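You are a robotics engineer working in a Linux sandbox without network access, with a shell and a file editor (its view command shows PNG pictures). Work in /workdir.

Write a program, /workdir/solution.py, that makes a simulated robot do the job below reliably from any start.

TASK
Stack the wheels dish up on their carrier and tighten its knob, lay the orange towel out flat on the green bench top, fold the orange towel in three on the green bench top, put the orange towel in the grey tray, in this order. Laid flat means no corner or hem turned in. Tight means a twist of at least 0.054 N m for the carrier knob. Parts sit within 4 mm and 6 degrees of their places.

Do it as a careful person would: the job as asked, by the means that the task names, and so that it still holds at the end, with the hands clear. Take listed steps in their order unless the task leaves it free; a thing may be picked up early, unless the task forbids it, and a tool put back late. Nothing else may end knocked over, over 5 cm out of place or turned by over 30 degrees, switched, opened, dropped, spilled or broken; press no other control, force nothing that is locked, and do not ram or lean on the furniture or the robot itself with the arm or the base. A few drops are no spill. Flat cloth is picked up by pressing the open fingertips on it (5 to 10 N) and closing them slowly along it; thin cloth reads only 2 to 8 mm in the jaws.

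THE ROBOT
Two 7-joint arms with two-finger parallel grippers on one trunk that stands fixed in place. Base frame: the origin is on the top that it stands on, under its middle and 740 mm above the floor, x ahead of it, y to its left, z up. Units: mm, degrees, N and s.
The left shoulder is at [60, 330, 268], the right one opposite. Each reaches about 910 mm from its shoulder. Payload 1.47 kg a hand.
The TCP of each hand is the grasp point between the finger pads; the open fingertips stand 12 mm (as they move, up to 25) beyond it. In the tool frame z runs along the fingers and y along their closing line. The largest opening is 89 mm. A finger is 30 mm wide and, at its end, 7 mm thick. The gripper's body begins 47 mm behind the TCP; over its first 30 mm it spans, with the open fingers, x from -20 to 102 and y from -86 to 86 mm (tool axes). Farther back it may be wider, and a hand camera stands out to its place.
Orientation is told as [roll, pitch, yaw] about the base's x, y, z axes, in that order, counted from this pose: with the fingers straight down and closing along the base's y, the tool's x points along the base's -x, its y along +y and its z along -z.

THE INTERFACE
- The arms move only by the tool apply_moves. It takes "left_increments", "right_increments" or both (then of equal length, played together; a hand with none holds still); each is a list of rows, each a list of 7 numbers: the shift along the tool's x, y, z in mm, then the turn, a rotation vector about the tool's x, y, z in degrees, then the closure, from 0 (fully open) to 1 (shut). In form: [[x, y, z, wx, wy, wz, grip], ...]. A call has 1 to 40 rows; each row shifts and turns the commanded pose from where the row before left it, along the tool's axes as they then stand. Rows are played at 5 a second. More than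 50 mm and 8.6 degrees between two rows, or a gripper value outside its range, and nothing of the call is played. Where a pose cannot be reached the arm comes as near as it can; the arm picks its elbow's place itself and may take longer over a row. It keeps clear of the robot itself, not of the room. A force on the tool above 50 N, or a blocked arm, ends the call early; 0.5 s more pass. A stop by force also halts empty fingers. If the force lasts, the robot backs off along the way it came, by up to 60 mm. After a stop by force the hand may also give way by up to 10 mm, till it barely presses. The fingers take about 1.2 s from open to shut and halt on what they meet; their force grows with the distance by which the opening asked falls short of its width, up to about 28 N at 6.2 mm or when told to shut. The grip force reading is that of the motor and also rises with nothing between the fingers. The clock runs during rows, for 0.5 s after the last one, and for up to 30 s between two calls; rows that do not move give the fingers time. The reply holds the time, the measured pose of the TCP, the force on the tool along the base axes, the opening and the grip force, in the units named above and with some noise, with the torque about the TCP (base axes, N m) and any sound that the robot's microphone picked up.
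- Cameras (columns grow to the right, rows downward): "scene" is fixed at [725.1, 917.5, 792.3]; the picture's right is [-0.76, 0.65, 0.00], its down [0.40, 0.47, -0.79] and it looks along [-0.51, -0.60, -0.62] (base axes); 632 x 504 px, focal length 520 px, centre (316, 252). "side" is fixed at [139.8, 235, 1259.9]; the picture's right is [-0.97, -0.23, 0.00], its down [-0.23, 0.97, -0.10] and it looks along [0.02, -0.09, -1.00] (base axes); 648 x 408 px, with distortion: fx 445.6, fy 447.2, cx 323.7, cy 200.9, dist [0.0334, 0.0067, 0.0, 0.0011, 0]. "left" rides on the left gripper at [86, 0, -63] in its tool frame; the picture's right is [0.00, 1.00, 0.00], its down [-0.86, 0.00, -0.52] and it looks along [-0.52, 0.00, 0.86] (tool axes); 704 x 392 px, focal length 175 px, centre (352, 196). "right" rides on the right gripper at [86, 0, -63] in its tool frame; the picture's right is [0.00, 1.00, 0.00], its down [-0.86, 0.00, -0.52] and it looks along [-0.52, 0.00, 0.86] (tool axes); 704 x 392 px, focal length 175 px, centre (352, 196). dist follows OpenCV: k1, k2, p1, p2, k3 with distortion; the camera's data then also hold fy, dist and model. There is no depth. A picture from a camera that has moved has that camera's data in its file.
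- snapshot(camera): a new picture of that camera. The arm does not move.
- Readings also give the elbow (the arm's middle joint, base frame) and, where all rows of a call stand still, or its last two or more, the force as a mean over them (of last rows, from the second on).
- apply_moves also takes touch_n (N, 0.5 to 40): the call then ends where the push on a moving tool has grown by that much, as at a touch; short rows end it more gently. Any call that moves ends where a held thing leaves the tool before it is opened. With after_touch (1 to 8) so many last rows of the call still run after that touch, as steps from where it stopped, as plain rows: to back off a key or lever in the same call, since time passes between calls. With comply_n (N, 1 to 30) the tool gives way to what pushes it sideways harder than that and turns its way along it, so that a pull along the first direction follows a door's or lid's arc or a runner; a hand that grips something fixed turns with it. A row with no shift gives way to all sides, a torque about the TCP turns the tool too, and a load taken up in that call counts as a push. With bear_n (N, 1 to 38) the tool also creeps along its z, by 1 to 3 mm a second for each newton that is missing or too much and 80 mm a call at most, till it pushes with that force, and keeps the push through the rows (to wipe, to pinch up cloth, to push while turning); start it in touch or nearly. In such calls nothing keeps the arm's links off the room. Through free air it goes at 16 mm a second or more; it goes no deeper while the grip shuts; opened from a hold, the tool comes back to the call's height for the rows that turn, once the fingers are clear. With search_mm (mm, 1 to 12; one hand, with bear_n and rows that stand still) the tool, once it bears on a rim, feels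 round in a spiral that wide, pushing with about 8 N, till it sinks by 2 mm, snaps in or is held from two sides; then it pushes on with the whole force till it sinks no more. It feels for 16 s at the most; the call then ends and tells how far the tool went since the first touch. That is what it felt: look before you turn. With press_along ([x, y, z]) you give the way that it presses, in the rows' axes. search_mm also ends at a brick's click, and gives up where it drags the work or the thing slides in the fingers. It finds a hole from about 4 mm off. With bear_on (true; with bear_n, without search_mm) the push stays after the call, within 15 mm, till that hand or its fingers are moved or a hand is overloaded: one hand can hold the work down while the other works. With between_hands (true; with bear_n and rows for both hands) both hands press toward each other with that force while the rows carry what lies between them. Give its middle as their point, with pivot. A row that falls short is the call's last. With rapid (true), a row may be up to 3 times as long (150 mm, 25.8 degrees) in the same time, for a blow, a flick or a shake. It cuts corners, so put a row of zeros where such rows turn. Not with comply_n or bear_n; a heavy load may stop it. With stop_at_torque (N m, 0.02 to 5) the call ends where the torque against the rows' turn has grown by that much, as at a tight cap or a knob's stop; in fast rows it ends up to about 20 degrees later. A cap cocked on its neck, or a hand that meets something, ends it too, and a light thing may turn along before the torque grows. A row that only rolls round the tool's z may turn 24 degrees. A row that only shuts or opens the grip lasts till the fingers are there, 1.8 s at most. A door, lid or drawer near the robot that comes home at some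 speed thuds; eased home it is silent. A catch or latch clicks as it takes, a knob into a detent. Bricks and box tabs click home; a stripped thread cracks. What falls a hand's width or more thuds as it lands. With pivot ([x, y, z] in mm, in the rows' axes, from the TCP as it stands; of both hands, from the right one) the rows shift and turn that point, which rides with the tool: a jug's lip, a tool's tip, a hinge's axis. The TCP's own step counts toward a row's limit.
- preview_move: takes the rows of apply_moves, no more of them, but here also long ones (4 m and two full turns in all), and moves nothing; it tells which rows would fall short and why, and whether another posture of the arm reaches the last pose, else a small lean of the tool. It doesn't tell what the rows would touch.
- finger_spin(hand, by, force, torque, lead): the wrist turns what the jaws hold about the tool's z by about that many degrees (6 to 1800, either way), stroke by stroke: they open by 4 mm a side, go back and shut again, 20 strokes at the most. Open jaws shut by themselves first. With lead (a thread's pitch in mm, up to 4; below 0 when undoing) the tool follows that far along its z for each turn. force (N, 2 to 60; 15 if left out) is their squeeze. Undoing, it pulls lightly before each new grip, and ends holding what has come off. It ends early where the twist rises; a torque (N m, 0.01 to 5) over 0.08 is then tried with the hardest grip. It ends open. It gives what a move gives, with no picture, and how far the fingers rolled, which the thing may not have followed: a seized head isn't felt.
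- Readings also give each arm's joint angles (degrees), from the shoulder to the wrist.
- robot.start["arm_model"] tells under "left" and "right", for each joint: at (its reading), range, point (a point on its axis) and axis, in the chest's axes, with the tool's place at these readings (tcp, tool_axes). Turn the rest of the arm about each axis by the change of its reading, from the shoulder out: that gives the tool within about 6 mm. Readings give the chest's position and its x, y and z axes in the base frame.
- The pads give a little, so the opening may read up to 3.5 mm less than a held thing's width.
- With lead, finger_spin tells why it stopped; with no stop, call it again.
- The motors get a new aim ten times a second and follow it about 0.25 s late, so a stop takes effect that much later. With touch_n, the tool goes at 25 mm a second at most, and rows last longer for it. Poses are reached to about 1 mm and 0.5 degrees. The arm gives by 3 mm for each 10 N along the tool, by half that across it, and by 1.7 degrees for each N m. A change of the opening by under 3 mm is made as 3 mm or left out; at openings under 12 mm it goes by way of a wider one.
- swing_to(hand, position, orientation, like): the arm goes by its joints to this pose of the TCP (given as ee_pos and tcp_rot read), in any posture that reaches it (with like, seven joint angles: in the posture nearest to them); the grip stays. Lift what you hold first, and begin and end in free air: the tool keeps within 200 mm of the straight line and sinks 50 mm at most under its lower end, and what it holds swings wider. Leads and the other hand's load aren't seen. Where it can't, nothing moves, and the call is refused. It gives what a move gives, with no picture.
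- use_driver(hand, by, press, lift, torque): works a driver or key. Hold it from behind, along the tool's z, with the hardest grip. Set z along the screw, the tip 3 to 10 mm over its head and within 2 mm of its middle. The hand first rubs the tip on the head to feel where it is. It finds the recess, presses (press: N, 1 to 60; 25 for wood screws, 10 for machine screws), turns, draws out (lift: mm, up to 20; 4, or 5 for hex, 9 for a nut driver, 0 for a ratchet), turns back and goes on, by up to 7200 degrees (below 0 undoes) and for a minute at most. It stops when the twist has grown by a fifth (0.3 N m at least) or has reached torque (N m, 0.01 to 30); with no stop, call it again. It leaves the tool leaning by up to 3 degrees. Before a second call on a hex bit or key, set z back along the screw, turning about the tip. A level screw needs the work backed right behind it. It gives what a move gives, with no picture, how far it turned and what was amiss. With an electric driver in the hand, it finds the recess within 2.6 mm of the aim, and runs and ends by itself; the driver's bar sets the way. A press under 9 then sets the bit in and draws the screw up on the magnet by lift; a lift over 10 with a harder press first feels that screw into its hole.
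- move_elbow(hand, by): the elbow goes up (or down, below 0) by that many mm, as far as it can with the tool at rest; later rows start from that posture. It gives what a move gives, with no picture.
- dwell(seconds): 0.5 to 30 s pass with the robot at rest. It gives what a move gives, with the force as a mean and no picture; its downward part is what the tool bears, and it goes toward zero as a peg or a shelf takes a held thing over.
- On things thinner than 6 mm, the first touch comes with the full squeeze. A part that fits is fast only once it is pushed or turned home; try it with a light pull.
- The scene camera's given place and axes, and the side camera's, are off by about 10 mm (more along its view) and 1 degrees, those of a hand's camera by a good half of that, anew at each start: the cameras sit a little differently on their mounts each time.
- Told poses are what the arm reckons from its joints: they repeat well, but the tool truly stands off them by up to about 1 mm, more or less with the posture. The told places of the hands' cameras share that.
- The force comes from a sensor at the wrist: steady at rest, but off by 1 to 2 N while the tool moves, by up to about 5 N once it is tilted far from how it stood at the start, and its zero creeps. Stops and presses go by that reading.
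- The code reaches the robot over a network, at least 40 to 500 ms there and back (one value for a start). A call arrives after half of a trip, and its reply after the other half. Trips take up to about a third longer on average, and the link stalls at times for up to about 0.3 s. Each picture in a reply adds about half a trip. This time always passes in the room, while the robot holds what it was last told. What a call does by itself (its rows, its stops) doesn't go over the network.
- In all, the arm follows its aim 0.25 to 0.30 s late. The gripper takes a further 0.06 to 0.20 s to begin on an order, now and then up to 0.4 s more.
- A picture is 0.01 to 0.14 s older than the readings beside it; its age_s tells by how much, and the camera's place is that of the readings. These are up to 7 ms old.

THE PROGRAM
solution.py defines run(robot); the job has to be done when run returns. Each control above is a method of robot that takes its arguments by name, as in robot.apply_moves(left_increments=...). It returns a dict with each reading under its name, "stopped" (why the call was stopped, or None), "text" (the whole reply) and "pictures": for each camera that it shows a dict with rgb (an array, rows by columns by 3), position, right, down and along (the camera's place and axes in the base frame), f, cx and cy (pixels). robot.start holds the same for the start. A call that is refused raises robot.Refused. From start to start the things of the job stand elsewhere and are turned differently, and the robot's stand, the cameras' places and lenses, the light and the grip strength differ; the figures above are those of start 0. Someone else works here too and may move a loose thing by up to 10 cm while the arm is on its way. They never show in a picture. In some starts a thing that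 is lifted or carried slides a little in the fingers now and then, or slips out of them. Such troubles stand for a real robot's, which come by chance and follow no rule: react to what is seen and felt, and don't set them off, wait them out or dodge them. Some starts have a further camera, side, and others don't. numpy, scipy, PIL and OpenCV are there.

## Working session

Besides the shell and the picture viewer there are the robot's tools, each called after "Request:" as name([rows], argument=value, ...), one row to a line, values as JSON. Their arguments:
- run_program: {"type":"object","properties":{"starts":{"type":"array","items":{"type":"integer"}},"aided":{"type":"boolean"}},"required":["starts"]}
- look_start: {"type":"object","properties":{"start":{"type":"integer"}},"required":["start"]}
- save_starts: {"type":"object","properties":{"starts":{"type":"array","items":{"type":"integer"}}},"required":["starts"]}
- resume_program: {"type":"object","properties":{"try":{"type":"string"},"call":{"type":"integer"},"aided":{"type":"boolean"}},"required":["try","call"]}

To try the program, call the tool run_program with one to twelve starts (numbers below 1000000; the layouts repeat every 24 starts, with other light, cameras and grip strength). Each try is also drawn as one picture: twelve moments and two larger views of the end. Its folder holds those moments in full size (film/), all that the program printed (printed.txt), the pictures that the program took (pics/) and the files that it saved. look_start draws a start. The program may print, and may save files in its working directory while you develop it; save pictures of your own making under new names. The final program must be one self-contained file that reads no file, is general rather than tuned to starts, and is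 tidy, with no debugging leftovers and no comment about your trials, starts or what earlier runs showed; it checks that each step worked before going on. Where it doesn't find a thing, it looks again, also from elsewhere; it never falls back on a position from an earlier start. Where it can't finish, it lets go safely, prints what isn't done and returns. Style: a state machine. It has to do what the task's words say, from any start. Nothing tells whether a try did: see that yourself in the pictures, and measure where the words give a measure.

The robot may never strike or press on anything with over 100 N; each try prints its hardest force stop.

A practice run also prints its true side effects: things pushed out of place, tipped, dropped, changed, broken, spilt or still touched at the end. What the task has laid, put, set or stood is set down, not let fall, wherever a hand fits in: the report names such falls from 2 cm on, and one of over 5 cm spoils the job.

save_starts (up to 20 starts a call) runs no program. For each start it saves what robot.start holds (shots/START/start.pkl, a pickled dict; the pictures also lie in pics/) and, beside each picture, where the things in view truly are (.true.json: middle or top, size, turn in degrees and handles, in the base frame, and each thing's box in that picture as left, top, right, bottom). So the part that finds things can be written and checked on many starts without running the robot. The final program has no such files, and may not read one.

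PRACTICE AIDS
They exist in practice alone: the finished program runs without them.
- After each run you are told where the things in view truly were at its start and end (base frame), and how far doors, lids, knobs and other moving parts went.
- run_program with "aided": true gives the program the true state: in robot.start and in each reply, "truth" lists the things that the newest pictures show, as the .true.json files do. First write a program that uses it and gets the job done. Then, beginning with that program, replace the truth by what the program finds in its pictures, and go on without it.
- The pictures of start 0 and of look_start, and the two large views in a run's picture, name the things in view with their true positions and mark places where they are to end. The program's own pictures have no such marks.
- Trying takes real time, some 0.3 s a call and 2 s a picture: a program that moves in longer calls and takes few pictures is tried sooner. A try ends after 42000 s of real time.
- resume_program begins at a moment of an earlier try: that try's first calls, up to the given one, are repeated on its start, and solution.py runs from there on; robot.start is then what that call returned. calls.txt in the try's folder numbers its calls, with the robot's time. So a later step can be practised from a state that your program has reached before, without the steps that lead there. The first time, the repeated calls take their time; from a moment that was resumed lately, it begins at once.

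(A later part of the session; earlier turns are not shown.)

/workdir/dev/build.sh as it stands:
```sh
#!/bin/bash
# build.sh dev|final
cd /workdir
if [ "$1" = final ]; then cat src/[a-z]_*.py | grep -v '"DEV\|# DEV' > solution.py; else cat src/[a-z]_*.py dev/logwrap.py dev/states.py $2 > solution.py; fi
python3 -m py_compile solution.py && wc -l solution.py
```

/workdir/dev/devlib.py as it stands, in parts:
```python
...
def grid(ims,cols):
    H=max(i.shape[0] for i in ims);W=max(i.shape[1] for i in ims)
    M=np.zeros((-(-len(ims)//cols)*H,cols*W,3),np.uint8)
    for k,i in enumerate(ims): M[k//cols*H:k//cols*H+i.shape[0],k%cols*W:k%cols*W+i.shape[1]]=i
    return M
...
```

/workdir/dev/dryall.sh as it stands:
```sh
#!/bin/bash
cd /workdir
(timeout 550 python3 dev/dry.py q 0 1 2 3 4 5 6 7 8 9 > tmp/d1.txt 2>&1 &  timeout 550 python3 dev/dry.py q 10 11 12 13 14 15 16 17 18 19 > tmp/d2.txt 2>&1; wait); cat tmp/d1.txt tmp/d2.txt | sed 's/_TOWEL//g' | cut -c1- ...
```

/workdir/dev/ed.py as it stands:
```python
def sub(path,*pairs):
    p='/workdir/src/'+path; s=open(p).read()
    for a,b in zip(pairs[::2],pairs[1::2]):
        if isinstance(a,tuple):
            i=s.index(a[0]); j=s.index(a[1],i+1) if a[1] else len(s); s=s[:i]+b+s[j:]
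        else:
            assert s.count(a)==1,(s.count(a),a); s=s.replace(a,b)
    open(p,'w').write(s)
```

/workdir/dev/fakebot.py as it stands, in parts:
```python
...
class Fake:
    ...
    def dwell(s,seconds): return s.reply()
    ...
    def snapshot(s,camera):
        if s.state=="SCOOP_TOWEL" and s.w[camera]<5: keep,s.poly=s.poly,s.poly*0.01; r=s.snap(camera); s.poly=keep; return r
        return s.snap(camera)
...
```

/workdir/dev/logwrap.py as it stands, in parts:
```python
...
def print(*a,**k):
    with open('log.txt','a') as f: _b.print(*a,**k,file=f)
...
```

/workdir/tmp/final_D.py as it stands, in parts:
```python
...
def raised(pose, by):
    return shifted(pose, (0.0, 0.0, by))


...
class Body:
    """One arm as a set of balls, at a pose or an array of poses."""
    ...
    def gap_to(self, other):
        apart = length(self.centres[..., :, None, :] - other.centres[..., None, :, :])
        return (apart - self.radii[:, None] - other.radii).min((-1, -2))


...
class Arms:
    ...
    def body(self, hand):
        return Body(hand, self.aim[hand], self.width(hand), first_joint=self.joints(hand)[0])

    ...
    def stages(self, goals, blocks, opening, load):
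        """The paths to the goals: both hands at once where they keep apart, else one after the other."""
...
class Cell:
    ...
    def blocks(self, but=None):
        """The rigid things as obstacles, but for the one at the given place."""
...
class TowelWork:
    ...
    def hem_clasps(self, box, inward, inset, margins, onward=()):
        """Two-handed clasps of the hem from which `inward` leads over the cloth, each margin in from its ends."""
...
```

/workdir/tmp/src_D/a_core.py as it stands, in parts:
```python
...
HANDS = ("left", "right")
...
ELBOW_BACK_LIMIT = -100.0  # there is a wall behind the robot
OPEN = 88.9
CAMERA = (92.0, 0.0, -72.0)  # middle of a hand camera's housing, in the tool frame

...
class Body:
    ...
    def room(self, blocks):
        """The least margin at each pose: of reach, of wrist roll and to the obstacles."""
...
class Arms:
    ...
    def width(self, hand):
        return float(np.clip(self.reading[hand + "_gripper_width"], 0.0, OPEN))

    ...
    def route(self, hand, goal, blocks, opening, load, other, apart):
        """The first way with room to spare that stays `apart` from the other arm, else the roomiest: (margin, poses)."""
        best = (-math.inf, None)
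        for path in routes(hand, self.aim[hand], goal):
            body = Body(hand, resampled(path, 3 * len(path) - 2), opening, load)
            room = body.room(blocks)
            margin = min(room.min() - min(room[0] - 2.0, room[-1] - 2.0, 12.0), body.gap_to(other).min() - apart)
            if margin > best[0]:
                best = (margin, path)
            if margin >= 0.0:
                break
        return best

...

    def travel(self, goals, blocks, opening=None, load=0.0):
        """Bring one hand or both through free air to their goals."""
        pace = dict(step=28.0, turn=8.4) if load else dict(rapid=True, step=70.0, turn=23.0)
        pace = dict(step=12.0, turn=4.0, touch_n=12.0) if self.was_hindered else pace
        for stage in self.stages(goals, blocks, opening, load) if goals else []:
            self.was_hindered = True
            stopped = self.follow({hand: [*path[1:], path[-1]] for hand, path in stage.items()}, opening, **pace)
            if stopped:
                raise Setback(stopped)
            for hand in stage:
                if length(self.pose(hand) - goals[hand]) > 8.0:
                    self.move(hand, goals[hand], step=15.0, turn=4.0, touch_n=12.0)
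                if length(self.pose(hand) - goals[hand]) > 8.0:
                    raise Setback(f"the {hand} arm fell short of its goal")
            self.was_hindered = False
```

```bash
cd /workdir && cmp solution.py tmp/final_D.py && cat > solution.py <<'E'
def run(robot):
    for k, v in robot.start.items():
        if k not in ("pictures", "arm_model", "text", "truth"):
            print(k, v)
    for camera in ("scene", "side", "left", "right"):
        try:
            robot.snapshot(camera=camera)
        except robot.Refused as e:
            print(e)
E
```

```text
(no output)
```

Request:
resume_program(try="065_start81", call=469)

```text
start 81: the program ran to its end; ended at 1125 s after 4 calls; force stops 1, the hardest at 67 N; side effects: none; picture: runs/066_start81/film.png
truly, at the start (base frame, mm): wheel carrier middle [344.0, 340.0, 64.0], turned -38.0 degrees; dish wheel middle [314.0, 104.0, 13.0], turned -18.0 degrees; dish wheel middle [501.0, 162.0, 13.0], turned -23.0 degrees; dish wheel middle [461.0, 73.0, 13.0], turned 79.0 degrees; dish wheel middle [215.0, 207.0, 13.0], turned 64.0 degrees; carrier knob middle [248.0, 19.0, 9.0], turned 81.0 degrees; orange towel middle [301.0, -174.0, 16.0], its own corners [[257.0, -247.0, 1.0], [229.0, -150.0, 1.0], [427.0, -162.0, 1.0], [375.0, -291.0, 1.0]], 37% lying open; green bench top top [180.0, -120.0, 0.0], turned 90.0 degrees; grey tray top [303.0, -460.0, 4.0], turned 77.0 degrees; grey tray middle [303.0, -460.0, 13.0], turned 77.0 degrees
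truly, at the end (base frame, mm): wheel carrier middle [344.0, 340.0, 64.0], turned -48.0 degrees; dish wheel middle [344.0, 340.0, 79.0], turned -27.0 degrees; dish wheel middle [344.0, 341.0, 53.0], turned -32.0 degrees; dish wheel middle [344.0, 340.0, 105.0], turned 69.0 degrees; dish wheel middle [345.0, 340.0, 27.0], turned 66.0 degrees; carrier knob middle [344.0, 340.0, 126.0], turned -47.0 degrees; orange towel middle [287.0, -24.0, 2.0], its own corners [[461.0, 103.0, 5.0], [227.0, 180.0, 1.0], [132.0, -150.0, 1.0], [348.0, -219.0, 2.0]], 97% lying open; green bench top top [180.0, -120.0, 0.0], turned 90.0 degrees; grey tray top [303.0, -460.0, 4.0], turned 77.0 degrees
stopped stopped in row 14 (right hand): the force on the tool passed its limit at 67 N (the readings are from after the stop); the commanded pose is now the measured one
clock 1122.9
left_ee_pos [426.2, 85.3, 84.4]
left_tcp_rot [0.0, 0.3, 161.6]
left_contact_force [-0.4, 0.5, -0.1]
left_wrist_torque [-0.05, -0.04, -0.02]
left_gripper_width 15.6
left_finger_force 0.1
left_joint angles [27.3, 7.5, 6.5, 134.2, -1.5, 38.1, 16.6]
left_elbow [137.1, 283.0, 552.1]
right_ee_pos [363.5, -0.9, 113.2]
right_tcp_rot [-0.2, -0.2, -58.6]
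right_contact_force [0.0, -1.2, 0.5]
right_wrist_torque [0.16, 0.01, 0.02]
right_gripper_width 15.6
right_finger_force 0.0
right_joint angles [46.1, 5.5, 1.3, 130.8, -0.4, 44.0, -73.8]
right_elbow [115.0, -271.2, 554.8]
right hand out of reach, approached as far as the arm can row 13 (row 13: the arm would meet the other arm; short by 20.0 mm and 4.0 degrees)
right joints allow a turn about the tool's z of [250.0, -100.0]
chest position [0.0, -0.0, 267.8]
chest axes [[1.0, 0.0, 0.0], [0.0, 1.0, 0.0], [0.0, 0.0, 1.0]]
stops so far 1, the hardest at 67 N
stopped in row 14 (right hand) the force on the tool passed its limit at 67 N (the readings are from after the stop); the commanded pose is now the measured one
```

```bash
cd /workdir && cp tmp/final_D.py solution.py && ls runs/066_start81/pics | tail
```

```text
528_scene.json
528_scene.png
529_side.json
529_side.png
530_left.json
530_left.png
531_right.json
531_right.png
```

```bash
cd /workdir && cmp solution.py tmp/final_D.py && python3 - <<'E'
import sys; sys.path.insert(0,'dev')
from devlib import *
R='/workdir/runs/066_start81/pics/'
cv2.imwrite('/workdir/tmp/a.png',grid([cv2.imread(R+f) for f in ('528_scene.png','529_side.png')],2))
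E
cat > tmp/rec81b.py <<'E'
exec(open('/workdir/tmp/rec81.py').read().split('for way in')[0])
L=np.array([426.2,85.3,84.4,-18.4,0,0]); Rr=np.array([363.5,-0.9,113.2,-58.6+180,0,0])
print('gap now',S.Body('left',L,16.).gap_to(S.Body('right',Rr,16.)))
T.shape=T.shape._replace(angle=71.6)
for cl in T.hem_clasps(T.shape,71.6+180,30.,(30.,50.)):
    print(round(cl.score),{h:p.round() for h,p in cl.poses.items()})
E
python3 tmp/rec81b.py
```

```text
Oblong(centre=array([290. , -18.5]), angle=72.23541259765625, length=345.0243835449219, width=251.2317352294922)
gap now -9.703194405119945
-3 {'left': array([425.,  86.,  24., -18.,   0.,  -0.]), 'right': array([249., 142.,  25., 162.,  -7.,   2.])}
-12 {'left': array([406.,  91.,  24., -18.,   0.,  -0.]), 'right': array([264., 135.,  26., 162., -14.,   5.])}
-3 {'left': array([ 243.,  144.,   24., -198.,   -0.,    0.]), 'right': array([425.,  86.,  24., -18.,   0.,  -0.])}
-9 {'left': array([ 262.,  136.,   24., -183.,   -0.,    0.]), 'right': array([406.,  91.,  24., -18.,   0.,  -0.])}
```

View /workdir/tmp/a.png

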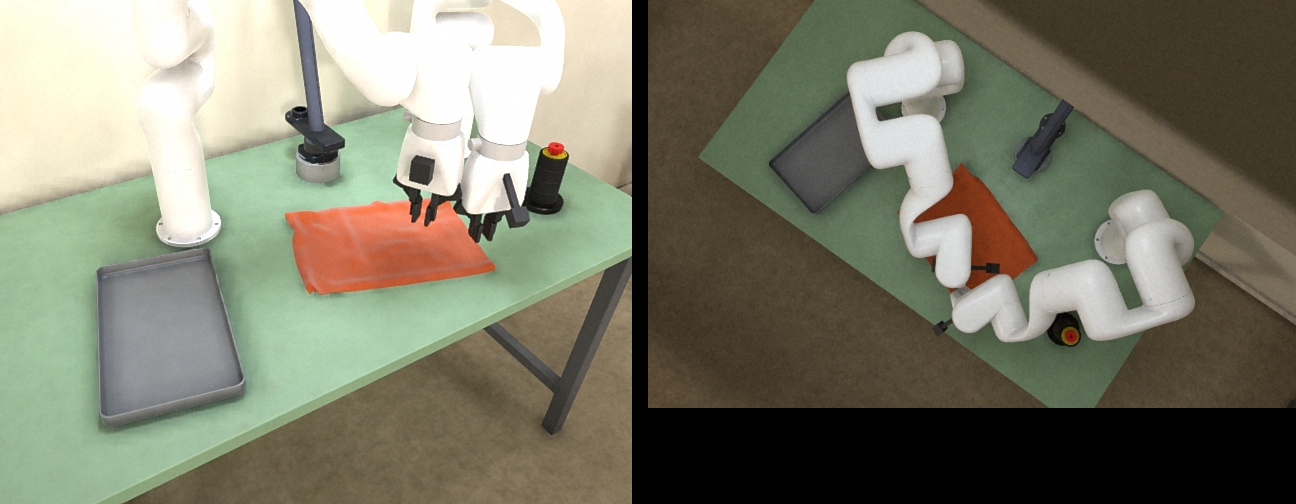

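```bash
cd /workdir && cat >> tmp/rec81b.py <<'E'
cl=next(T.hem_clasps(T.shape,71.6+180,30.,(30.,50.))); goals={h:S.raised(p,60.) for h,p in cl.poses.items()}
print('goal gap',S.Body('left',goals['left'],34.).gap_to(S.Body('right',goals['right'],34.)), 'start gap',A.body('left').gap_to(A.body('right')))
P=dict(A.aim)
for st in A.stages(goals,c.blocks(),16.,0.):
    print('stage',list(st)); g=[]
    for i in range(len(next(iter(st.values())))):
        P.update({h:st[h][i] for h in st}); g.append(round(S.Body('left',P['left'],34.).gap_to(S.Body('right',P['right'],34.))))
    print(g); print({h:p[-6:,:4].round() for h,p in st.items()})
E
python3 tmp/rec81b.py | tail -17
cat > solution.py <<'E'
def run(robot):
    robot.dwell(seconds=0.5)
E
```

```text
Oblong(centre=array([290. , -18.5]), angle=72.23541259765625, length=345.0243835449219, width=251.2317352294922)
gap now -9.703194405119945
-3 {'left': array([425.,  86.,  24., -18.,   0.,  -0.]), 'right': array([249., 142.,  25., 162.,  -7.,   2.])}
-12 {'left': array([406.,  91.,  24., -18.,   0.,  -0.]), 'right': array([264., 135.,  26., 162., -14.,   5.])}
-3 {'left': array([ 243.,  144.,   24., -198.,   -0.,    0.]), 'right': array([425.,  86.,  24., -18.,   0.,  -0.])}
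-9 {'left': array([ 262.,  136.,   24., -183.,   -0.,    0.]), 'right': array([406.,  91.,  24., -18.,   0.,  -0.])}
goal gap -4.609813455537676 start gap 21.56302324280459Traceback (most recent call last):
  File "/workdir/tmp/rec81b.py", line 10, in <module>
    for st in A.stages(goals,c.blocks(),16.,0.):
              ~~~~~~~~^^^^^^^^^^^^^^^^^^^^^^^^^
  File "/workdir/src/a_core.py", line 499, in stages
    raise NoWay("there is no clear way for the arm")
sol.NoWay: there is no clear way for the arm
```

Request:
resume_program(try="065_start81", call=1)

```text
start 81: the program ran to its end; ended at 4 s after 1 calls; force stops 0; side effects: none; picture: runs/067_start81/film.png
truly, at the start (base frame, mm): wheel carrier middle [344.0, 340.0, 64.0], turned -38.0 degrees; dish wheel middle [314.0, 104.0, 13.0], turned -18.0 degrees; dish wheel middle [501.0, 162.0, 13.0], turned -23.0 degrees; dish wheel middle [461.0, 73.0, 13.0], turned 79.0 degrees; dish wheel middle [215.0, 207.0, 13.0], turned 64.0 degrees; carrier knob middle [248.0, 19.0, 9.0], turned 81.0 degrees; orange towel middle [301.0, -174.0, 16.0], its own corners [[257.0, -247.0, 1.0], [229.0, -150.0, 1.0], [427.0, -162.0, 1.0], [375.0, -291.0, 1.0]], 37% lying open; green bench top top [180.0, -120.0, 0.0], turned 90.0 degrees; grey tray top [303.0, -460.0, 4.0], turned 77.0 degrees; grey tray middle [303.0, -460.0, 13.0], turned 77.0 degrees
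truly, at the end (base frame, mm): wheel carrier middle [344.0, 340.0, 64.0], turned -38.0 degrees; dish wheel middle [314.0, 104.0, 13.0], turned -18.0 degrees; dish wheel middle [501.0, 162.0, 13.0], turned -23.0 degrees; dish wheel middle [461.0, 73.0, 13.0], turned 79.0 degrees; dish wheel middle [215.0, 207.0, 13.0], turned 64.0 degrees; carrier knob middle [248.0, 19.0, 9.0], turned 81.0 degrees; orange towel middle [301.0, -174.0, 16.0], its own corners [[257.0, -247.0, 1.0], [229.0, -150.0, 1.0], [427.0, -162.0, 1.0], [375.0, -291.0, 1.0]], 37% lying open; green bench top top [180.0, -120.0, 0.0], turned 90.0 degrees; grey tray top [303.0, -460.0, 4.0], turned 77.0 degrees
```

```bash
cd /workdir && cp tmp/final_D.py solution.py
```

```text
(no output)
```

```bash
cd /workdir && python3 - <<'E'
import sys; sys.path.insert(0,'dev')
from ed import sub
sub('a_core.py',
'''OPEN = 88.9
''','''CLOSE_PASS = 8.0  # between the arms; they pass closer only slowly, and only as close as they start or end
OPEN = 88.9
''',
'''            room = body.room(blocks)
            margin = min(room.min() - min(room[0] - 2.0, room[-1] - 2.0, 12.0), body.gap_to(other).min() - apart)
''','''            room, gap = body.room(blocks), body.gap_to(other).min()
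            margin = min(room.min() - min(room[0] - 2.0, room[-1] - 2.0, 12.0), gap - apart)
            margin -= 100.0 * (gap < min(apart, CLOSE_PASS))
''',
'''    def travel(self, goals, blocks, opening=None, load=0.0):
        """Bring one hand or both through free air to their goals."""
        pace = dict(step=28.0, turn=8.4) if load else dict(rapid=True, step=70.0, turn=23.0)
        pace = dict(step=12.0, turn=4.0, touch_n=12.0) if self.was_hindered else pace
        for stage in self.stages(goals, blocks, opening, load) if goals else []:
            self.was_hindered = True
''','''    def pace(self, stage, load):
        """How to go along these paths: feeling the way after a hindrance, calmly with a load or near the other arm."""
        if self.was_hindered:
            return dict(step=12.0, turn=4.0, touch_n=12.0)
        left, right = (Body(hand, stage[hand], self.width(hand)) if hand in stage else self.body(hand) for hand in HANDS)
        if load or left.gap_to(right).min() < CLOSE_PASS:
            return dict(step=28.0, turn=8.4)
        return dict(rapid=True, step=70.0, turn=23.0)

    def travel(self, goals, blocks, opening=None, load=0.0):
        """Bring one hand or both through free air to their goals."""
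        for stage in self.stages(goals, blocks, opening, load) if goals else []:
            pace, self.was_hindered = self.pace(stage, load), True
''')
E
dev/build.sh final && awk 'length>130' solution.py | wc -l; dev/dryall.sh | sed 's/ -\?[0-9]*\.[0-9] / /g' | cut -c1-150
```

```text
2586 solution.py
0
0 DONE 10 calls 74 elbows 8 t 135 cpu 10 same -0.9 [223@10 w10] D40/-7 F10/0/204 Sleft -80 0 [ -2. 207.] False -0.1 
1 DONE 9 calls 64 elbows 6 t 137 cpu 9 same -3.6 [222@-40 w-40] D10/-10 F-40/-4/205 Sright 50 0 [-1.  8.] False 0.0 
2 DONE 12 calls 95 elbows 13 t 172 cpu 12 NOWAYs-18 same -3.4 [234@40 w-140] D40/0 F220/-10/213 Sright -50 0 [ -1. -19.] False -0.2 
3 DONE 12 calls 69 elbows 4 t 165 cpu 15 NOWAYs-3 same -0.4 [210@90 w-90] D45/-3 F90/0/204 Sright 180 0 [ -1. 159.] False 0.0 
4 DONE 11 calls 75 elbows 9 t 151 cpu 11 NOWAYs-13 same -1.1 [235@35 w35] D5/-14 F35/-20/213 Sright 125 0 [ -2. 185.] False 0.0 
5 DONE 10 calls 73 elbows 5 t 153 cpu 10 same -2.8 [226@50 w50] D30/-3 F50/-10/212 Sleft -40 0 [ -1. -12.] False -0.1 
6 DONE 10 calls 83 elbows 10 t 168 cpu 14 same -3.2 [229@40 w-140] D45/0 F220/-13/213 Sright -50 0 [ -3. 194.] False 0.0 ['right joint1 CHECK']
7 DONE 10 calls 71 elbows 6 t 145 cpu 9 same -4.8 [220@0 w0] D40/-6 F0/0/203 Sright 90 0 [-1. 26.] False 0.0 
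8 DONE 10 calls 60 elbows 1 t 129 cpu 10 same -5.4 [231@0 w-180 EDGE] D35/0 F0/0/205 Sright 90 0 [ -3. 172.] False 0.0 
9 DONE 10 calls 70 elbows 5 t 146 cpu 11 same -5.2 [221@0 w-180 EDGE] D35/0 F0/0/203 Sright 90 0 [ -2. 167.] False 0.0 
10 DONE 10 calls 74 elbows 6 t 166 cpu 14 same -6.3 [222@25 w-155 EDGE] D45/0 F205/-9/213 Sright -65 0 [ -2. 201.] False 0.0 ['left joint7 LAY']
11 DONE 10 calls 74 elbows 9 t 144 cpu 15 same -8.8 [215@0 w-180 EDGE] D15/0 F0/-9/205 Sright -90 0 [ -2. -22.] False -0.2 
12 DONE 12 calls 74 elbows 7 t 141 cpu 14 NOWAYs-17 same -0.5 [223@0 w0] D25/-9 F0/0/204 Sright 90 0 [-2. 15.] False 0.0 
13 DONE 10 calls 75 elbows 5 t 147 cpu 9 same -1.2 [246@-35 w145] D25/0 F-35/-10/213 Sright 235 0 [ -2. 169.] False 0.0 
14 DONE 9 calls 64 elbows 6 t 138 cpu 9 same -3.8 [226@-45 w135] D0/-4 F-45/-4/205 Sright 45 0 [ -1. -27.] False 0.0 
15 DONE 10 calls 80 elbows 8 t 156 cpu 9 same -0.3 [241@0 w0] D40/-6 F0/0/204 Sright 90 0 [-2. 16.] False 0.0 
16 DONE 9 calls 55 elbows 5 t 111 cpu 8 same -7.0 [223@0 w-180 EDGE] D10/0 F180/-6/213 Sright 90 0 [ -4. 184.] False 0.0 
17 DONE 10 calls 76 elbows 6 t 140 cpu 11 same -5.8 [226@5 w5] D45/-3 F185/-1/204 Sleft 95 0 [ -3. 186.] False -0.4 
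18 DONE 9 calls 57 elbows 4 t 110 cpu 10 same -8.5 [237@5 w-175 EDGE] D0/0 F185/-9/213 Sright 95 -4 [ -3. 184.] False 0.0 
19 DONE 9 calls 50 elbows 0 t 127 cpu 14 same -4.5 [222@25 w-155 EDGE] D0/-3 F25/-4/204 Sright -65 0 [-2.  5.] False -0.7 
```

```bash
cd /workdir && python3 - <<'E'
import sys; sys.path.insert(0,'dev')
from ed import sub
sub('a_core.py',
'''CLOSE_PASS = 8.0  # between the arms; they pass closer only slowly, and only as close as they start or end
''','''CLOSE_PASS = 8.0  # between the arms; they come closer than that only slowly
''',
'''            room, gap = body.room(blocks), body.gap_to(other).min()
            margin = min(room.min() - min(room[0] - 2.0, room[-1] - 2.0, 12.0), gap - apart)
            margin -= 100.0 * (gap < min(apart, CLOSE_PASS))
''','''            room = body.room(blocks)
            margin = min(room.min() - min(room[0] - 2.0, room[-1] - 2.0, 12.0), body.gap_to(other).min() - apart)
''',
'''        """How to go along these paths: feeling the way after a hindrance, calmly with a load or near the other arm."""
        if self.was_hindered:
            return dict(step=12.0, turn=4.0, touch_n=12.0)
        left, right = (Body(hand, stage[hand], self.width(hand)) if hand in stage else self.body(hand) for hand in HANDS)
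        if load or left.gap_to(right).min() < CLOSE_PASS:
''','''        """How to go along these paths: by feel where the arms may brush, calmly with a load or near each other."""
        left, right = (Body(hand, stage[hand], self.width(hand)) if hand in stage else self.body(hand) for hand in HANDS)
        gaps = left.gap_to(right)
        if self.was_hindered or gaps.min() < min(gaps[0] - 3.0, gaps[-1] - 3.0, 0.0):
            return dict(step=12.0, turn=4.0, touch_n=12.0)
        if load or gaps.min() < CLOSE_PASS:
''')
E
cat > tmp/rec81c.py <<'E'
exec(open('/workdir/tmp/rec81.py').read().split('for way in')[0])
T.shape=T.shape._replace(angle=71.6); cl=next(T.hem_clasps(T.shape,71.6+180,30.,(30.,50.))); goals={h:S.raised(p,60.) for h,p in cl.poses.items()}
A.aim['left']=goals['left']; A.was_hindered=False
m,p=A.route('right',goals['right'],c.blocks(),34.,0.,S.Body('left',goals['left'],34.),-8.6); print(round(m),A.pace({'right':p},0.))
E
python3 tmp/rec81c.py | tail -1; dev/build.sh final && awk 'length>130' solution.py | wc -l; grep -c DEV solution.py; cp solution.py tmp/final_E.py; rm -rf tmp/src_E; cp -r src tmp/src_E
(timeout 100 python3 dev/dry.py q 3 4 5 > tmp/d1.txt 2>&1 & timeout 100 python3 dev/dry.py q 12 10 9 > tmp/d2.txt 2>&1; wait); cat tmp/d1.txt tmp/d2.txt | cut -c1-110
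```

```text
-19 {'step': 12.0, 'turn': 4.0, 'touch_n': 12.0}
2586 solution.py
0
0
3 DONE 10 calls 72 elbows 8 t 153 cpu 15 -16.0 same -0.5 -0.5 [227@90 w90] D45/0 F90/0/204 -0.1 Sright 180 0 [
4 DONE 9 calls 68 elbows 7 t 155 cpu 10 -3.4 same -0.9 -2.3 [220@-25 w155 EDGE] D0/-3 F-25/-4/204 0.0 Sright 6
5 DONE 10 calls 72 elbows 5 t 149 cpu 9 -1.1 same -0.7 -2.8 [226@50 w50] D30/-3 F50/-10/212 -1.3 Sleft -40 0 [
12 DONE 10 calls 75 elbows 5 t 158 cpu 19 -4.3 same -1.4 -0.3 [227@110 w-70] D45/-4 F110/-3/205 -0.1 Sright 20
10 DONE 10 calls 74 elbows 6 t 166 cpu 14 -4.1 same -1.6 -6.3 [222@25 w-155 EDGE] D45/0 F205/-9/213 -2.5 Srigh
9 DONE 10 calls 70 elbows 5 t 146 cpu 11 -1.9 same -1.9 -5.2 [221@0 w-180 EDGE] D35/0 F0/0/203 0.0 Sright 90 0
```

Request:
run_program(starts=[90,91,92,93,94,95,116,117,118,119])

```text
start 90: the program ran to its end; ended at 1533 s after 680 calls; force stops 0; side effects: none; picture: runs/068_start90/film.png
truly, at the start (base frame, mm): wheel carrier middle [250.0, 306.0, 64.0], turned 151.0 degrees; dish wheel middle [448.0, 382.0, 13.0], turned 97.0 degrees; dish wheel middle [445.0, 555.0, 13.0], turned 169.0 degrees; dish wheel middle [417.0, 466.0, 13.0], turned -106.0 degrees; dish wheel middle [151.0, 604.0, 13.0], turned -32.0 degrees; carrier knob middle [154.0, 419.0, 9.0], turned -125.0 degrees; orange towel middle [358.0, 129.0, 13.0], its own corners [[251.0, 24.0, 1.0], [254.0, 136.0, 1.0], [518.0, 213.0, 1.0], [425.0, 101.0, 26.0]], 42% lying open; green bench top top [180.0, 180.0, 0.0], turned 90.0 degrees; grey tray top [264.0, -128.0, 4.0], turned 94.0 degrees; grey tray middle [264.0, -128.0, 13.0], turned 94.0 degrees
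truly, at the end (base frame, mm): wheel carrier middle [250.0, 305.0, 64.0], turned 149.0 degrees; dish wheel middle [250.0, 306.0, 53.0], turned 94.0 degrees; dish wheel middle [249.0, 305.0, 79.0], turned -86.0 degrees; dish wheel middle [250.0, 305.0, 27.0], turned 171.0 degrees; dish wheel middle [249.0, 306.0, 105.0], turned -32.0 degrees; carrier knob middle [250.0, 305.0, 126.0], turned -17.0 degrees; orange towel middle [250.0, -133.0, 8.0], its own corners [[148.0, -85.0, 5.0], [364.0, -75.0, 15.0], [377.0, -190.0, 7.0], [144.0, -191.0, 12.0]], 32% lying open; green bench top top [180.0, 180.0, 0.0], turned 90.0 degrees; grey tray top [263.0, -128.0, 4.0], turned 94.0 degrees
BRING_OVER_ROD: stopped in row 16 (left hand): the held thing left the tool; the commanded pose is now the measured one
CHECK_CARRIER: the knob is not in view
The job is done.

start 91: the program ran to its end; ended at 1790 s after 720 calls; force stops 0; side effects: none; picture: runs/068_start91/film.png
truly, at the start (base frame, mm): wheel carrier middle [271.0, 59.0, 64.0], turned 132.0 degrees; dish wheel middle [511.0, 117.0, 13.0], turned 156.0 degrees; dish wheel middle [313.0, 324.0, 13.0], turned 135.0 degrees; dish wheel middle [115.0, 223.0, 13.0], turned 29.0 degrees; dish wheel middle [400.0, 27.0, 13.0], turned 126.0 degrees; carrier knob middle [215.0, 162.0, 9.0], turned -162.0 degrees; orange towel middle [361.0, -149.0, 16.0], its own corners [[301.0, -225.0, 1.0], [275.0, -125.0, 1.0], [490.0, -141.0, 2.0], [407.0, -275.0, 1.0]], 40% lying open; green bench top top [180.0, -120.0, 0.0], turned 90.0 degrees; grey tray top [245.0, -521.0, 4.0], turned 95.0 degrees; grey tray middle [245.0, -521.0, 13.0], turned 95.0 degrees
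truly, at the end (base frame, mm): wheel carrier middle [271.0, 57.0, 64.0], turned 114.0 degrees; dish wheel middle [271.0, 58.0, 53.0], turned 134.0 degrees; dish wheel middle [271.0, 57.0, 79.0], turned 118.0 degrees; dish wheel middle [271.0, 57.0, 105.0], turned 11.0 degrees; dish wheel middle [271.0, 57.0, 27.0], turned 107.0 degrees; carrier knob middle [271.0, 57.0, 126.0], turned -106.0 degrees; orange towel middle [238.0, -516.0, 10.0], its own corners [[116.0, -573.0, 26.0], [334.0, -538.0, 26.0], [347.0, -450.0, 5.0], [104.0, -483.0, 7.0]], 33% lying open; green bench top top [180.0, -120.0, 0.0], turned 90.0 degrees; grey tray top [246.0, -521.0, 4.0], turned 95.0 degrees; grey tray middle [246.0, -521.0, 13.0], turned 95.0 degrees
BRING_OVER_ROD: stopped in row 4 (right hand): the held thing left the tool; the commanded pose is now the measured one
LIFT_TOWEL: an arm fell short
The job is done.

start 92: the program ran to its end; ended at 563 s after 243 calls; force stops 0; side effects: none; picture: runs/068_start92/film.png
truly, at the start (base frame, mm): wheel carrier middle [283.0, -87.0, 64.0], turned -120.0 degrees; dish wheel middle [422.0, 129.0, 13.0], turned -97.0 degrees; dish wheel middle [448.0, 43.0, 13.0], turned 88.0 degrees; dish wheel middle [146.0, 140.0, 13.0], turned -23.0 degrees; dish wheel middle [323.0, 104.0, 13.0], turned 103.0 degrees; carrier knob middle [101.0, 20.0, 9.0], turned -136.0 degrees; orange towel middle [378.0, -252.0, 13.0], its own corners [[321.0, -336.0, 1.0], [268.0, -236.0, 1.0], [533.0, -182.0, 1.0], [501.0, -351.0, 1.0]], 42% lying open; green bench top top [180.0, -220.0, 0.0], turned 90.0 degrees; grey tray top [196.0, -594.0, 4.0], turned 100.0 degrees; grey tray middle [196.0, -594.0, 13.0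], turned 100.0 degrees
truly, at the end (base frame, mm): wheel carrier middle [283.0, -87.0, 64.0], turned -128.0 degrees; dish wheel middle [283.0, -87.0, 79.0], turned -103.0 degrees; dish wheel middle [283.0, -87.0, 53.0], turned 80.0 degrees; dish wheel middle [283.0, -87.0, 105.0], turned -31.0 degrees; dish wheel middle [283.0, -87.0, 27.0], turned 96.0 degrees; carrier knob middle [283.0, -87.0, 126.0], turned -36.0 degrees; orange towel middle [206.0, -596.0, 8.0], its own corners [[74.0, -573.0, 8.0], [316.0, -523.0, 10.0], [342.0, -605.0, 5.0], [101.0, -661.0, 5.0]], 34% lying open; green bench top top [180.0, -220.0, 0.0], turned 90.0 degrees; grey tray top [196.0, -594.0, 4.0], turned 100.0 degrees; grey tray middle [196.0, -594.0, 13.0], turned 100.0 degrees
The job is done.

start 93: the program ran to its end; ended at 456 s after 238 calls; force stops 0; side effects: none; picture: runs/068_start93/film.png
truly, at the start (base frame, mm): wheel carrier middle [412.0, -75.0, 64.0], turned 165.0 degrees; dish wheel middle [479.0, 43.0, 13.0], turned 90.0 degrees; dish wheel middle [447.0, 214.0, 13.0], turned -72.0 degrees; dish wheel middle [291.0, 56.0, 13.0], turned -85.0 degrees; dish wheel middle [111.0, -83.0, 13.0], turned 75.0 degrees; carrier knob middle [320.0, -21.0, 9.0], turned 97.0 degrees; orange towel middle [303.0, -240.0, 17.0], its own corners [[263.0, -342.0, 1.0], [238.0, -252.0, 1.0], [449.0, -151.0, 1.0], [405.0, -342.0, 1.0]], 40% lying open; green bench top top [180.0, -220.0, 0.0], turned 90.0 degrees; grey tray top [243.0, -594.0, 4.0], turned 84.0 degrees; grey tray middle [243.0, -594.0, 13.0], turned 84.0 degrees
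truly, at the end (base frame, mm): wheel carrier middle [413.0, -75.0, 64.0], turned 161.0 degrees; dish wheel middle [413.0, -75.0, 27.0], turned -165.0 degrees; dish wheel middle [413.0, -75.0, 79.0], turned -77.0 degrees; dish wheel middle [413.0, -75.0, 53.0], turned -89.0 degrees; dish wheel middle [413.0, -75.0, 105.0], turned 70.0 degrees; carrier knob middle [413.0, -75.0, 126.0], turned -123.0 degrees; orange towel middle [258.0, -594.0, 7.0], its own corners [[368.0, -679.0, 5.0], [121.0, -643.0, 5.0], [140.0, -530.0, 5.0], [386.0, -531.0, 6.0]], 39% lying open; green bench top top [180.0, -220.0, 0.0], turned 90.0 degrees; grey tray top [243.0, -594.0, 4.0], turned 84.0 degrees; grey tray middle [243.0, -594.0, 13.0], turned 84.0 degrees
The job is done.

start 94: the program ran to its end; ended at 1335 s after 578 calls; force stops 0; side effects: none; picture: runs/068_start94/film.png
truly, at the start (base frame, mm): wheel carrier middle [185.0, -87.0, 64.0], turned -65.0 degrees; dish wheel middle [480.0, -83.0, 13.0], turned -130.0 degrees; dish wheel middle [423.0, 107.0, 13.0], turned -108.0 degrees; dish wheel middle [408.0, 199.0, 13.0], turned -29.0 degrees; dish wheel middle [255.0, 61.0, 13.0], turned -36.0 degrees; carrier knob middle [235.0, 157.0, 9.0], turned -33.0 degrees; orange towel middle [288.0, -288.0, 18.0], its own corners [[284.0, -375.0, 1.0], [210.0, -294.0, 1.0], [425.0, -273.0, 1.0], [296.0, -369.0, 1.0]], 32% lying open; green bench top top [180.0, -220.0, 0.0], turned 90.0 degrees; grey tray top [209.0, -617.0, 4.0], turned 114.0 degrees; grey tray middle [209.0, -617.0, 13.0], turned 114.0 degrees
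truly, at the end (base frame, mm): wheel carrier middle [185.0, -85.0, 64.0], turned -83.0 degrees; dish wheel middle [186.0, -85.0, 53.0], turned -142.0 degrees; dish wheel middle [185.0, -86.0, 79.0], turned -159.0 degrees; dish wheel middle [186.0, -85.0, 105.0], turned -70.0 degrees; dish wheel middle [185.0, -86.0, 27.0], turned -25.0 degrees; carrier knob middle [185.0, -85.0, 126.0], turned 86.0 degrees; orange towel middle [199.0, -625.0, 7.0], its own corners [[332.0, -636.0, 5.0], [108.0, -713.0, 24.0], [66.0, -627.0, 5.0], [294.0, -522.0, 10.0]], 34% lying open; green bench top top [180.0, -220.0, 0.0], turned 90.0 degrees; grey tray top [209.0, -617.0, 4.0], turned 114.0 degrees; grey tray middle [209.0, -617.0, 13.0], turned 114.0 degrees
BRING_OVER_ROD: stopped in row 20 (left hand): the held thing left the tool; the commanded pose is now the measured one
BRING_OVER_ROD: stopped in row 10 (left hand): the held thing left the tool; the commanded pose is now the measured one
LIFT_TOWEL: an arm fell short
LAY_TOWEL: stopped in row 5 (left hand): the arm was blocked (arm near the other arm); the commanded pose is now the measured one
LAY_TOWEL: an arm fell short
The job is done.

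start 95: the program ran to its end; ended at 1607 s after 649 calls; force stops 0; side effects: none; picture: runs/068_start95/film.png
truly, at the start (base frame, mm): wheel carrier middle [118.0, 176.0, 64.0], turned 93.0 degrees; dish wheel middle [257.0, -140.0, 13.0], turned 48.0 degrees; dish wheel middle [383.0, 76.0, 13.0], turned -136.0 degrees; dish wheel middle [282.0, 43.0, 13.0], turned 57.0 degrees; dish wheel middle [14.0, -101.0, 13.0], turned 69.0 degrees; carrier knob middle [281.0, 154.0, 9.0], turned 21.0 degrees; orange towel middle [283.0, -354.0, 18.0], its own corners [[208.0, -446.0, 1.0], [181.0, -374.0, 1.0], [421.0, -229.0, 1.0], [399.0, -445.0, 1.0]], 41% lying open; green bench top top [130.0, -270.0, 0.0], turned 90.0 degrees; grey tray top [227.0, -609.0, 4.0], turned 109.0 degrees; grey tray middle [227.0, -609.0, 13.0], turned 109.0 degrees
truly, at the end (base frame, mm): wheel carrier middle [119.0, 175.0, 64.0], turned 83.0 degrees; dish wheel middle [118.0, 175.0, 79.0], turned 38.0 degrees; dish wheel middle [119.0, 176.0, 53.0], turned -146.0 degrees; dish wheel middle [119.0, 175.0, 27.0], turned 61.0 degrees; dish wheel middle [119.0, 175.0, 105.0], turned 71.0 degrees; carrier knob middle [119.0, 175.0, 126.0], turned -103.0 degrees; orange towel middle [220.0, -613.0, 9.0], its own corners [[318.0, -518.0, 18.0], [94.0, -624.0, 14.0], [105.0, -693.0, 10.0], [329.0, -612.0, 5.0]], 35% lying open; green bench top top [130.0, -270.0, 0.0], turned 90.0 degrees; grey tray top [228.0, -609.0, 4.0], turned 109.0 degrees; grey tray middle [228.0, -609.0, 13.0], turned 109.0 degrees
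BRING_OVER_ROD: stopped in row 6 (right hand): the held thing left the tool; the commanded pose is now the measured one
SCOOP_TOWEL: a layer of the towel slipped out
The job is done.

start 116: the program ran to its end; ended at 549 s after 287 calls; force stops 0; side effects: none; picture: runs/068_start116/film.png
truly, at the start (base frame, mm): wheel carrier middle [283.0, -87.0, 64.0], turned -120.0 degrees; dish wheel middle [422.0, 129.0, 13.0], turned -97.0 degrees; dish wheel middle [448.0, 43.0, 13.0], turned 88.0 degrees; dish wheel middle [146.0, 140.0, 13.0], turned -23.0 degrees; dish wheel middle [323.0, 104.0, 13.0], turned 103.0 degrees; carrier knob middle [101.0, 20.0, 9.0], turned -136.0 degrees; orange towel middle [378.0, -252.0, 13.0], its own corners [[321.0, -336.0, 1.0], [268.0, -236.0, 1.0], [533.0, -182.0, 1.0], [502.0, -351.0, 1.0]], 42% lying open; green bench top top [180.0, -220.0, 0.0], turned 90.0 degrees; grey tray top [197.0, -594.0, 4.0], turned 100.0 degrees; grey tray middle [197.0, -594.0, 13.0], turned 100.0 degrees
truly, at the end (base frame, mm): wheel carrier middle [282.0, -88.0, 64.0], turned -127.0 degrees; dish wheel middle [281.0, -88.0, 79.0], turned -114.0 degrees; dish wheel middle [281.0, -88.0, 53.0], turned 72.0 degrees; dish wheel middle [282.0, -88.0, 105.0], turned -30.0 degrees; dish wheel middle [282.0, -88.0, 27.0], turned 89.0 degrees; carrier knob middle [282.0, -88.0, 126.0], turned -36.0 degrees; orange towel middle [196.0, -598.0, 8.0], its own corners [[63.0, -586.0, 6.0], [291.0, -509.0, 6.0], [334.0, -623.0, 5.0], [87.0, -673.0, 5.0]], 34% lying open; green bench top top [180.0, -220.0, 0.0], turned 90.0 degrees; grey tray top [182.0, -603.0, 4.0], turned 99.0 degrees; grey tray middle [182.0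, -603.0, 13.0], turned 99.0 degrees
BRING_OVER_ROD: stopped in row 8 (left hand): the held thing left the tool; the commanded pose is now the measured one
The job is done.

start 117: the program ran to its end; ended at 590 s after 264 calls; force stops 0; side effects: none; picture: runs/068_start117/film.png
truly, at the start (base frame, mm): wheel carrier middle [412.0, -75.0, 64.0], turned 165.0 degrees; dish wheel middle [479.0, 43.0, 13.0], turned 90.0 degrees; dish wheel middle [447.0, 214.0, 13.0], turned -72.0 degrees; dish wheel middle [291.0, 55.0, 13.0], turned -85.0 degrees; dish wheel middle [111.0, -83.0, 13.0], turned 75.0 degrees; carrier knob middle [320.0, -21.0, 9.0], turned 97.0 degrees; orange towel middle [303.0, -241.0, 17.0], its own corners [[263.0, -342.0, 1.0], [238.0, -252.0, 1.0], [449.0, -151.0, 1.0], [405.0, -342.0, 1.0]], 40% lying open; green bench top top [180.0, -220.0, 0.0], turned 90.0 degrees; grey tray top [243.0, -595.0, 4.0], turned 84.0 degrees; grey tray middle [243.0, -595.0, 13.0], turned 84.0 degrees
truly, at the end (base frame, mm): wheel carrier middle [412.0, -74.0, 64.0], turned 148.0 degrees; dish wheel middle [411.0, -73.0, 27.0], turned 43.0 degrees; dish wheel middle [412.0, -74.0, 79.0], turned -90.0 degrees; dish wheel middle [412.0, -73.0, 53.0], turned -93.0 degrees; dish wheel middle [412.0, -74.0, 105.0], turned 58.0 degrees; carrier knob middle [412.0, -74.0, 126.0], turned 171.0 degrees; orange towel middle [247.0, -600.0, 8.0], its own corners [[361.0, -684.0, 5.0], [116.0, -637.0, 13.0], [133.0, -542.0, 5.0], [376.0, -559.0, 5.0]], 34% lying open; green bench top top [180.0, -220.0, 0.0], turned 90.0 degrees; grey tray top [243.0, -595.0, 4.0], turned 84.0 degrees; grey tray middle [243.0, -595.0,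 13.0], turned 84.0 degrees
The job is done.

start 118: the program ran to its end; ended at 834 s after 322 calls; force stops 0; side effects: none; picture: runs/068_start118/film.png
truly, at the start (base frame, mm): wheel carrier middle [185.0, -87.0, 64.0], turned -65.0 degrees; dish wheel middle [480.0, -83.0, 13.0], turned -130.0 degrees; dish wheel middle [423.0, 107.0, 13.0], turned -108.0 degrees; dish wheel middle [408.0, 199.0, 13.0], turned -29.0 degrees; dish wheel middle [255.0, 61.0, 13.0], turned -36.0 degrees; carrier knob middle [235.0, 157.0, 9.0], turned -33.0 degrees; orange towel middle [288.0, -288.0, 18.0], its own corners [[284.0, -375.0, 1.0], [210.0, -294.0, 1.0], [425.0, -273.0, 1.0], [296.0, -369.0, 1.0]], 32% lying open; green bench top top [180.0, -220.0, 0.0], turned 90.0 degrees; grey tray top [209.0, -617.0, 4.0], turned 114.0 degrees; grey tray middle [209.0, -617.0, 13.0], turned 114.0 degrees
truly, at the end (base frame, mm): wheel carrier middle [185.0, -88.0, 64.0], turned -86.0 degrees; dish wheel middle [185.0, -87.0, 53.0], turned -150.0 degrees; dish wheel middle [185.0, -88.0, 79.0], turned -128.0 degrees; dish wheel middle [185.0, -88.0, 105.0], turned -46.0 degrees; dish wheel middle [185.0, -88.0, 27.0], turned -29.0 degrees; carrier knob middle [185.0, -88.0, 126.0], turned 127.0 degrees; orange towel middle [202.0, -621.0, 9.0], its own corners [[61.0, -654.0, 5.0], [266.0, -535.0, 5.0], [336.0, -614.0, 12.0], [115.0, -723.0, 18.0]], 35% lying open; green bench top top [180.0, -220.0, 0.0], turned 90.0 degrees; grey tray top [209.0, -617.0, 4.0], turned 114.0 degrees; grey tray middle [209.0, -617.0, 13.0], turned 114.0 degrees
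The job is done.

start 119: the program ran to its end; ended at 1126 s after 538 calls; force stops 0; side effects: none; picture: runs/068_start119/film.png
truly, at the start (base frame, mm): wheel carrier middle [118.0, 176.0, 64.0], turned 93.0 degrees; dish wheel middle [257.0, -140.0, 13.0], turned 48.0 degrees; dish wheel middle [383.0, 76.0, 13.0], turned -136.0 degrees; dish wheel middle [282.0, 43.0, 13.0], turned 57.0 degrees; dish wheel middle [14.0, -101.0, 13.0], turned 69.0 degrees; carrier knob middle [281.0, 154.0, 9.0], turned 21.0 degrees; orange towel middle [283.0, -354.0, 18.0], its own corners [[208.0, -446.0, 1.0], [181.0, -374.0, 1.0], [421.0, -229.0, 1.0], [399.0, -445.0, 1.0]], 41% lying open; green bench top top [130.0, -270.0, 0.0], turned 90.0 degrees; grey tray top [227.0, -609.0, 4.0], turned 109.0 degrees; grey tray middle [227.0, -609.0, 13.0], turned 109.0 degrees
truly, at the end (base frame, mm): wheel carrier middle [120.0, 175.0, 64.0], turned 86.0 degrees; dish wheel middle [120.0, 175.0, 79.0], turned 41.0 degrees; dish wheel middle [120.0, 175.0, 53.0], turned -142.0 degrees; dish wheel middle [120.0, 175.0, 27.0], turned 49.0 degrees; dish wheel middle [120.0, 176.0, 105.0], turned 84.0 degrees; carrier knob middle [120.0, 175.0, 126.0], turned 123.0 degrees; orange towel middle [244.0, -612.0, 8.0], its own corners [[103.0, -614.0, 6.0], [330.0, -502.0, 7.0], [366.0, -596.0, 5.0], [140.0, -688.0, 5.0]], 38% lying open; green bench top top [130.0, -270.0, 0.0], turned 90.0 degrees; grey tray top [255.0, -603.0, 4.0], turned 108.0 degrees; grey tray middle [255.0, -603.0, 13.0], turned 108.0 degrees
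FOLD_TOWEL: an arm fell short
SURVEY: an arm fell short
SMOOTH_TOWEL: an arm fell short
The job is done.
```

```bash
cd /workdir && cmp solution.py tmp/final_E.py && echo same; cat dev/proof.py; cat dev/endpics.py; ls
```

```text
same
"""proof.py RUN: the last view of the open towel (tmp/b.png) and the top of the stack at each count (tmp/c.png)"""
import sys; sys.path.insert(0,'/workdir/dev')
from devlib import *
S=load(); S.print=lambda *a:None
CAR={78:(316,-63),79:(418,279),80:(384,270),81:(344,340),82:(314,-75),83:(248,117),84:(102,-188),85:(464,24),86:(204,-80),87:(371,211),88:(273,119),89:(243,198)}
flats=[];tops=[]
for run in sorted(glob.glob('/workdir/runs/%s_start*'%sys.argv[1])):
    s=int(run.split('start')[-1]); car=np.array(CAR[s],float)
    fs=sorted([p for p in glob.glob(run+'/pics/*.png') if p.endswith(('left.png','right.png'))],key=lambda p:int(p.split('/')[-1].split('_')[0]))
    im=np.zeros((330,440,3),np.uint8)
    for f in fs[::-1]:
        v=S.View(pic(f))
        if v.position[2]<280: continue
        b=S.blobs(v.towel_mask(),300)
        if not b: continue
        try: o=S.Outline(v,v.on_plane(b[0],2.).mean(0))
        except Exception: continue
        if o.area>0.8*356*254:
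            g=S.level_grid((-220,-165),(220,165),1.,2.); g[...,:2]=o.box.centre+S.turned(g[...,:2]*[1,-1],o.box.angle)
            im=np.dstack([v.sample(v.picture['rgb'][...,k],g,0.) for k in (2,1,0)]).astype(np.uint8).copy()
            cv2.putText(im,'%d %s %.0fx%.0f'%(s,f.split('/')[-1][:3],o.box.length,o.box.width),(4,16),0,.55,(255,255,255),2); break
    flats.append(im); best={}
    for f in fs[2:75]:
        v=S.View(pic(f))
        if S.length(v.position[:2]-car)>150 or v.position[2]<200: continue
        for c in range(1,5):
            fit=S.fit_hub(v,car,S.hub_level(c))
            if fit.share>.7 and abs(fit.grown)<2 and S.length(fit.centre-car)<8 and S.ring_share(v,v.knob_mask(),fit.centre,11.,136.)<.2 and S.ring_share(v,v.hub_mask(),fit.centre,19.,S.hub_level(c))>.6:
                g=S.level_grid(fit.centre-34,fit.centre+34.01,.5,S.hub_level(c))[:136,:136]
                best[c]=np.dstack([v.sample(v.picture['rgb'][...,k],g,0.) for k in (2,1,0)]).astype(np.uint8).copy()
    for c in range(1,5):
        t=best.get(c,np.zeros((136,136,3),np.uint8)); cv2.putText(t,'%d/%d'%(s,c),(2,12),0,.45,(255,255,255),1); tops.append(t)
cv2.imwrite('/workdir/tmp/b.png',grid(flats,4)); cv2.imwrite('/workdir/tmp/c.png',grid(tops,12))
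"""endpics.py RUN [starts]: the last hand-camera picture of each try (tmp/a.png)"""
import sys,glob,cv2,numpy as np
ims=[]
for run in sorted(glob.glob('/workdir/runs/%s_start*'%sys.argv[1]),key=lambda r:int(r.split('start')[-1])):
    s=run.split('start')[-1]
    if sys.argv[2:] and s not in sys.argv[2:]: continue
    f=sorted([p for p in glob.glob(run+'/pics/*.png') if p.endswith(('left.png','right.png'))],key=lambda p:int(p.split('/')[-1].split('_')[0]))[-1]
    im=cv2.imread(f)[0:330,130:574].copy(); cv2.putText(im,s+' '+f.split('/')[-1],(4,16),0,.55,(255,255,255),2); ims.append(im)
while len(ims)%4: ims.append(np.zeros_like(ims[0]))
cv2.imwrite('/workdir/tmp/a.png',np.vstack([np.hstack(ims[i:i+4]) for i in range(0,len(ims),4)]))
__pycache__
dev
pics
runs
shots
solution.py
src
start0
tmp
```

```bash
cd /workdir && timeout 100 python3 dev/endpics.py 068; ls -la tmp/a.png
```

```text
-rw-r--r-- 1 agent agent 1972144 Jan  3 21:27 tmp/a.png
```

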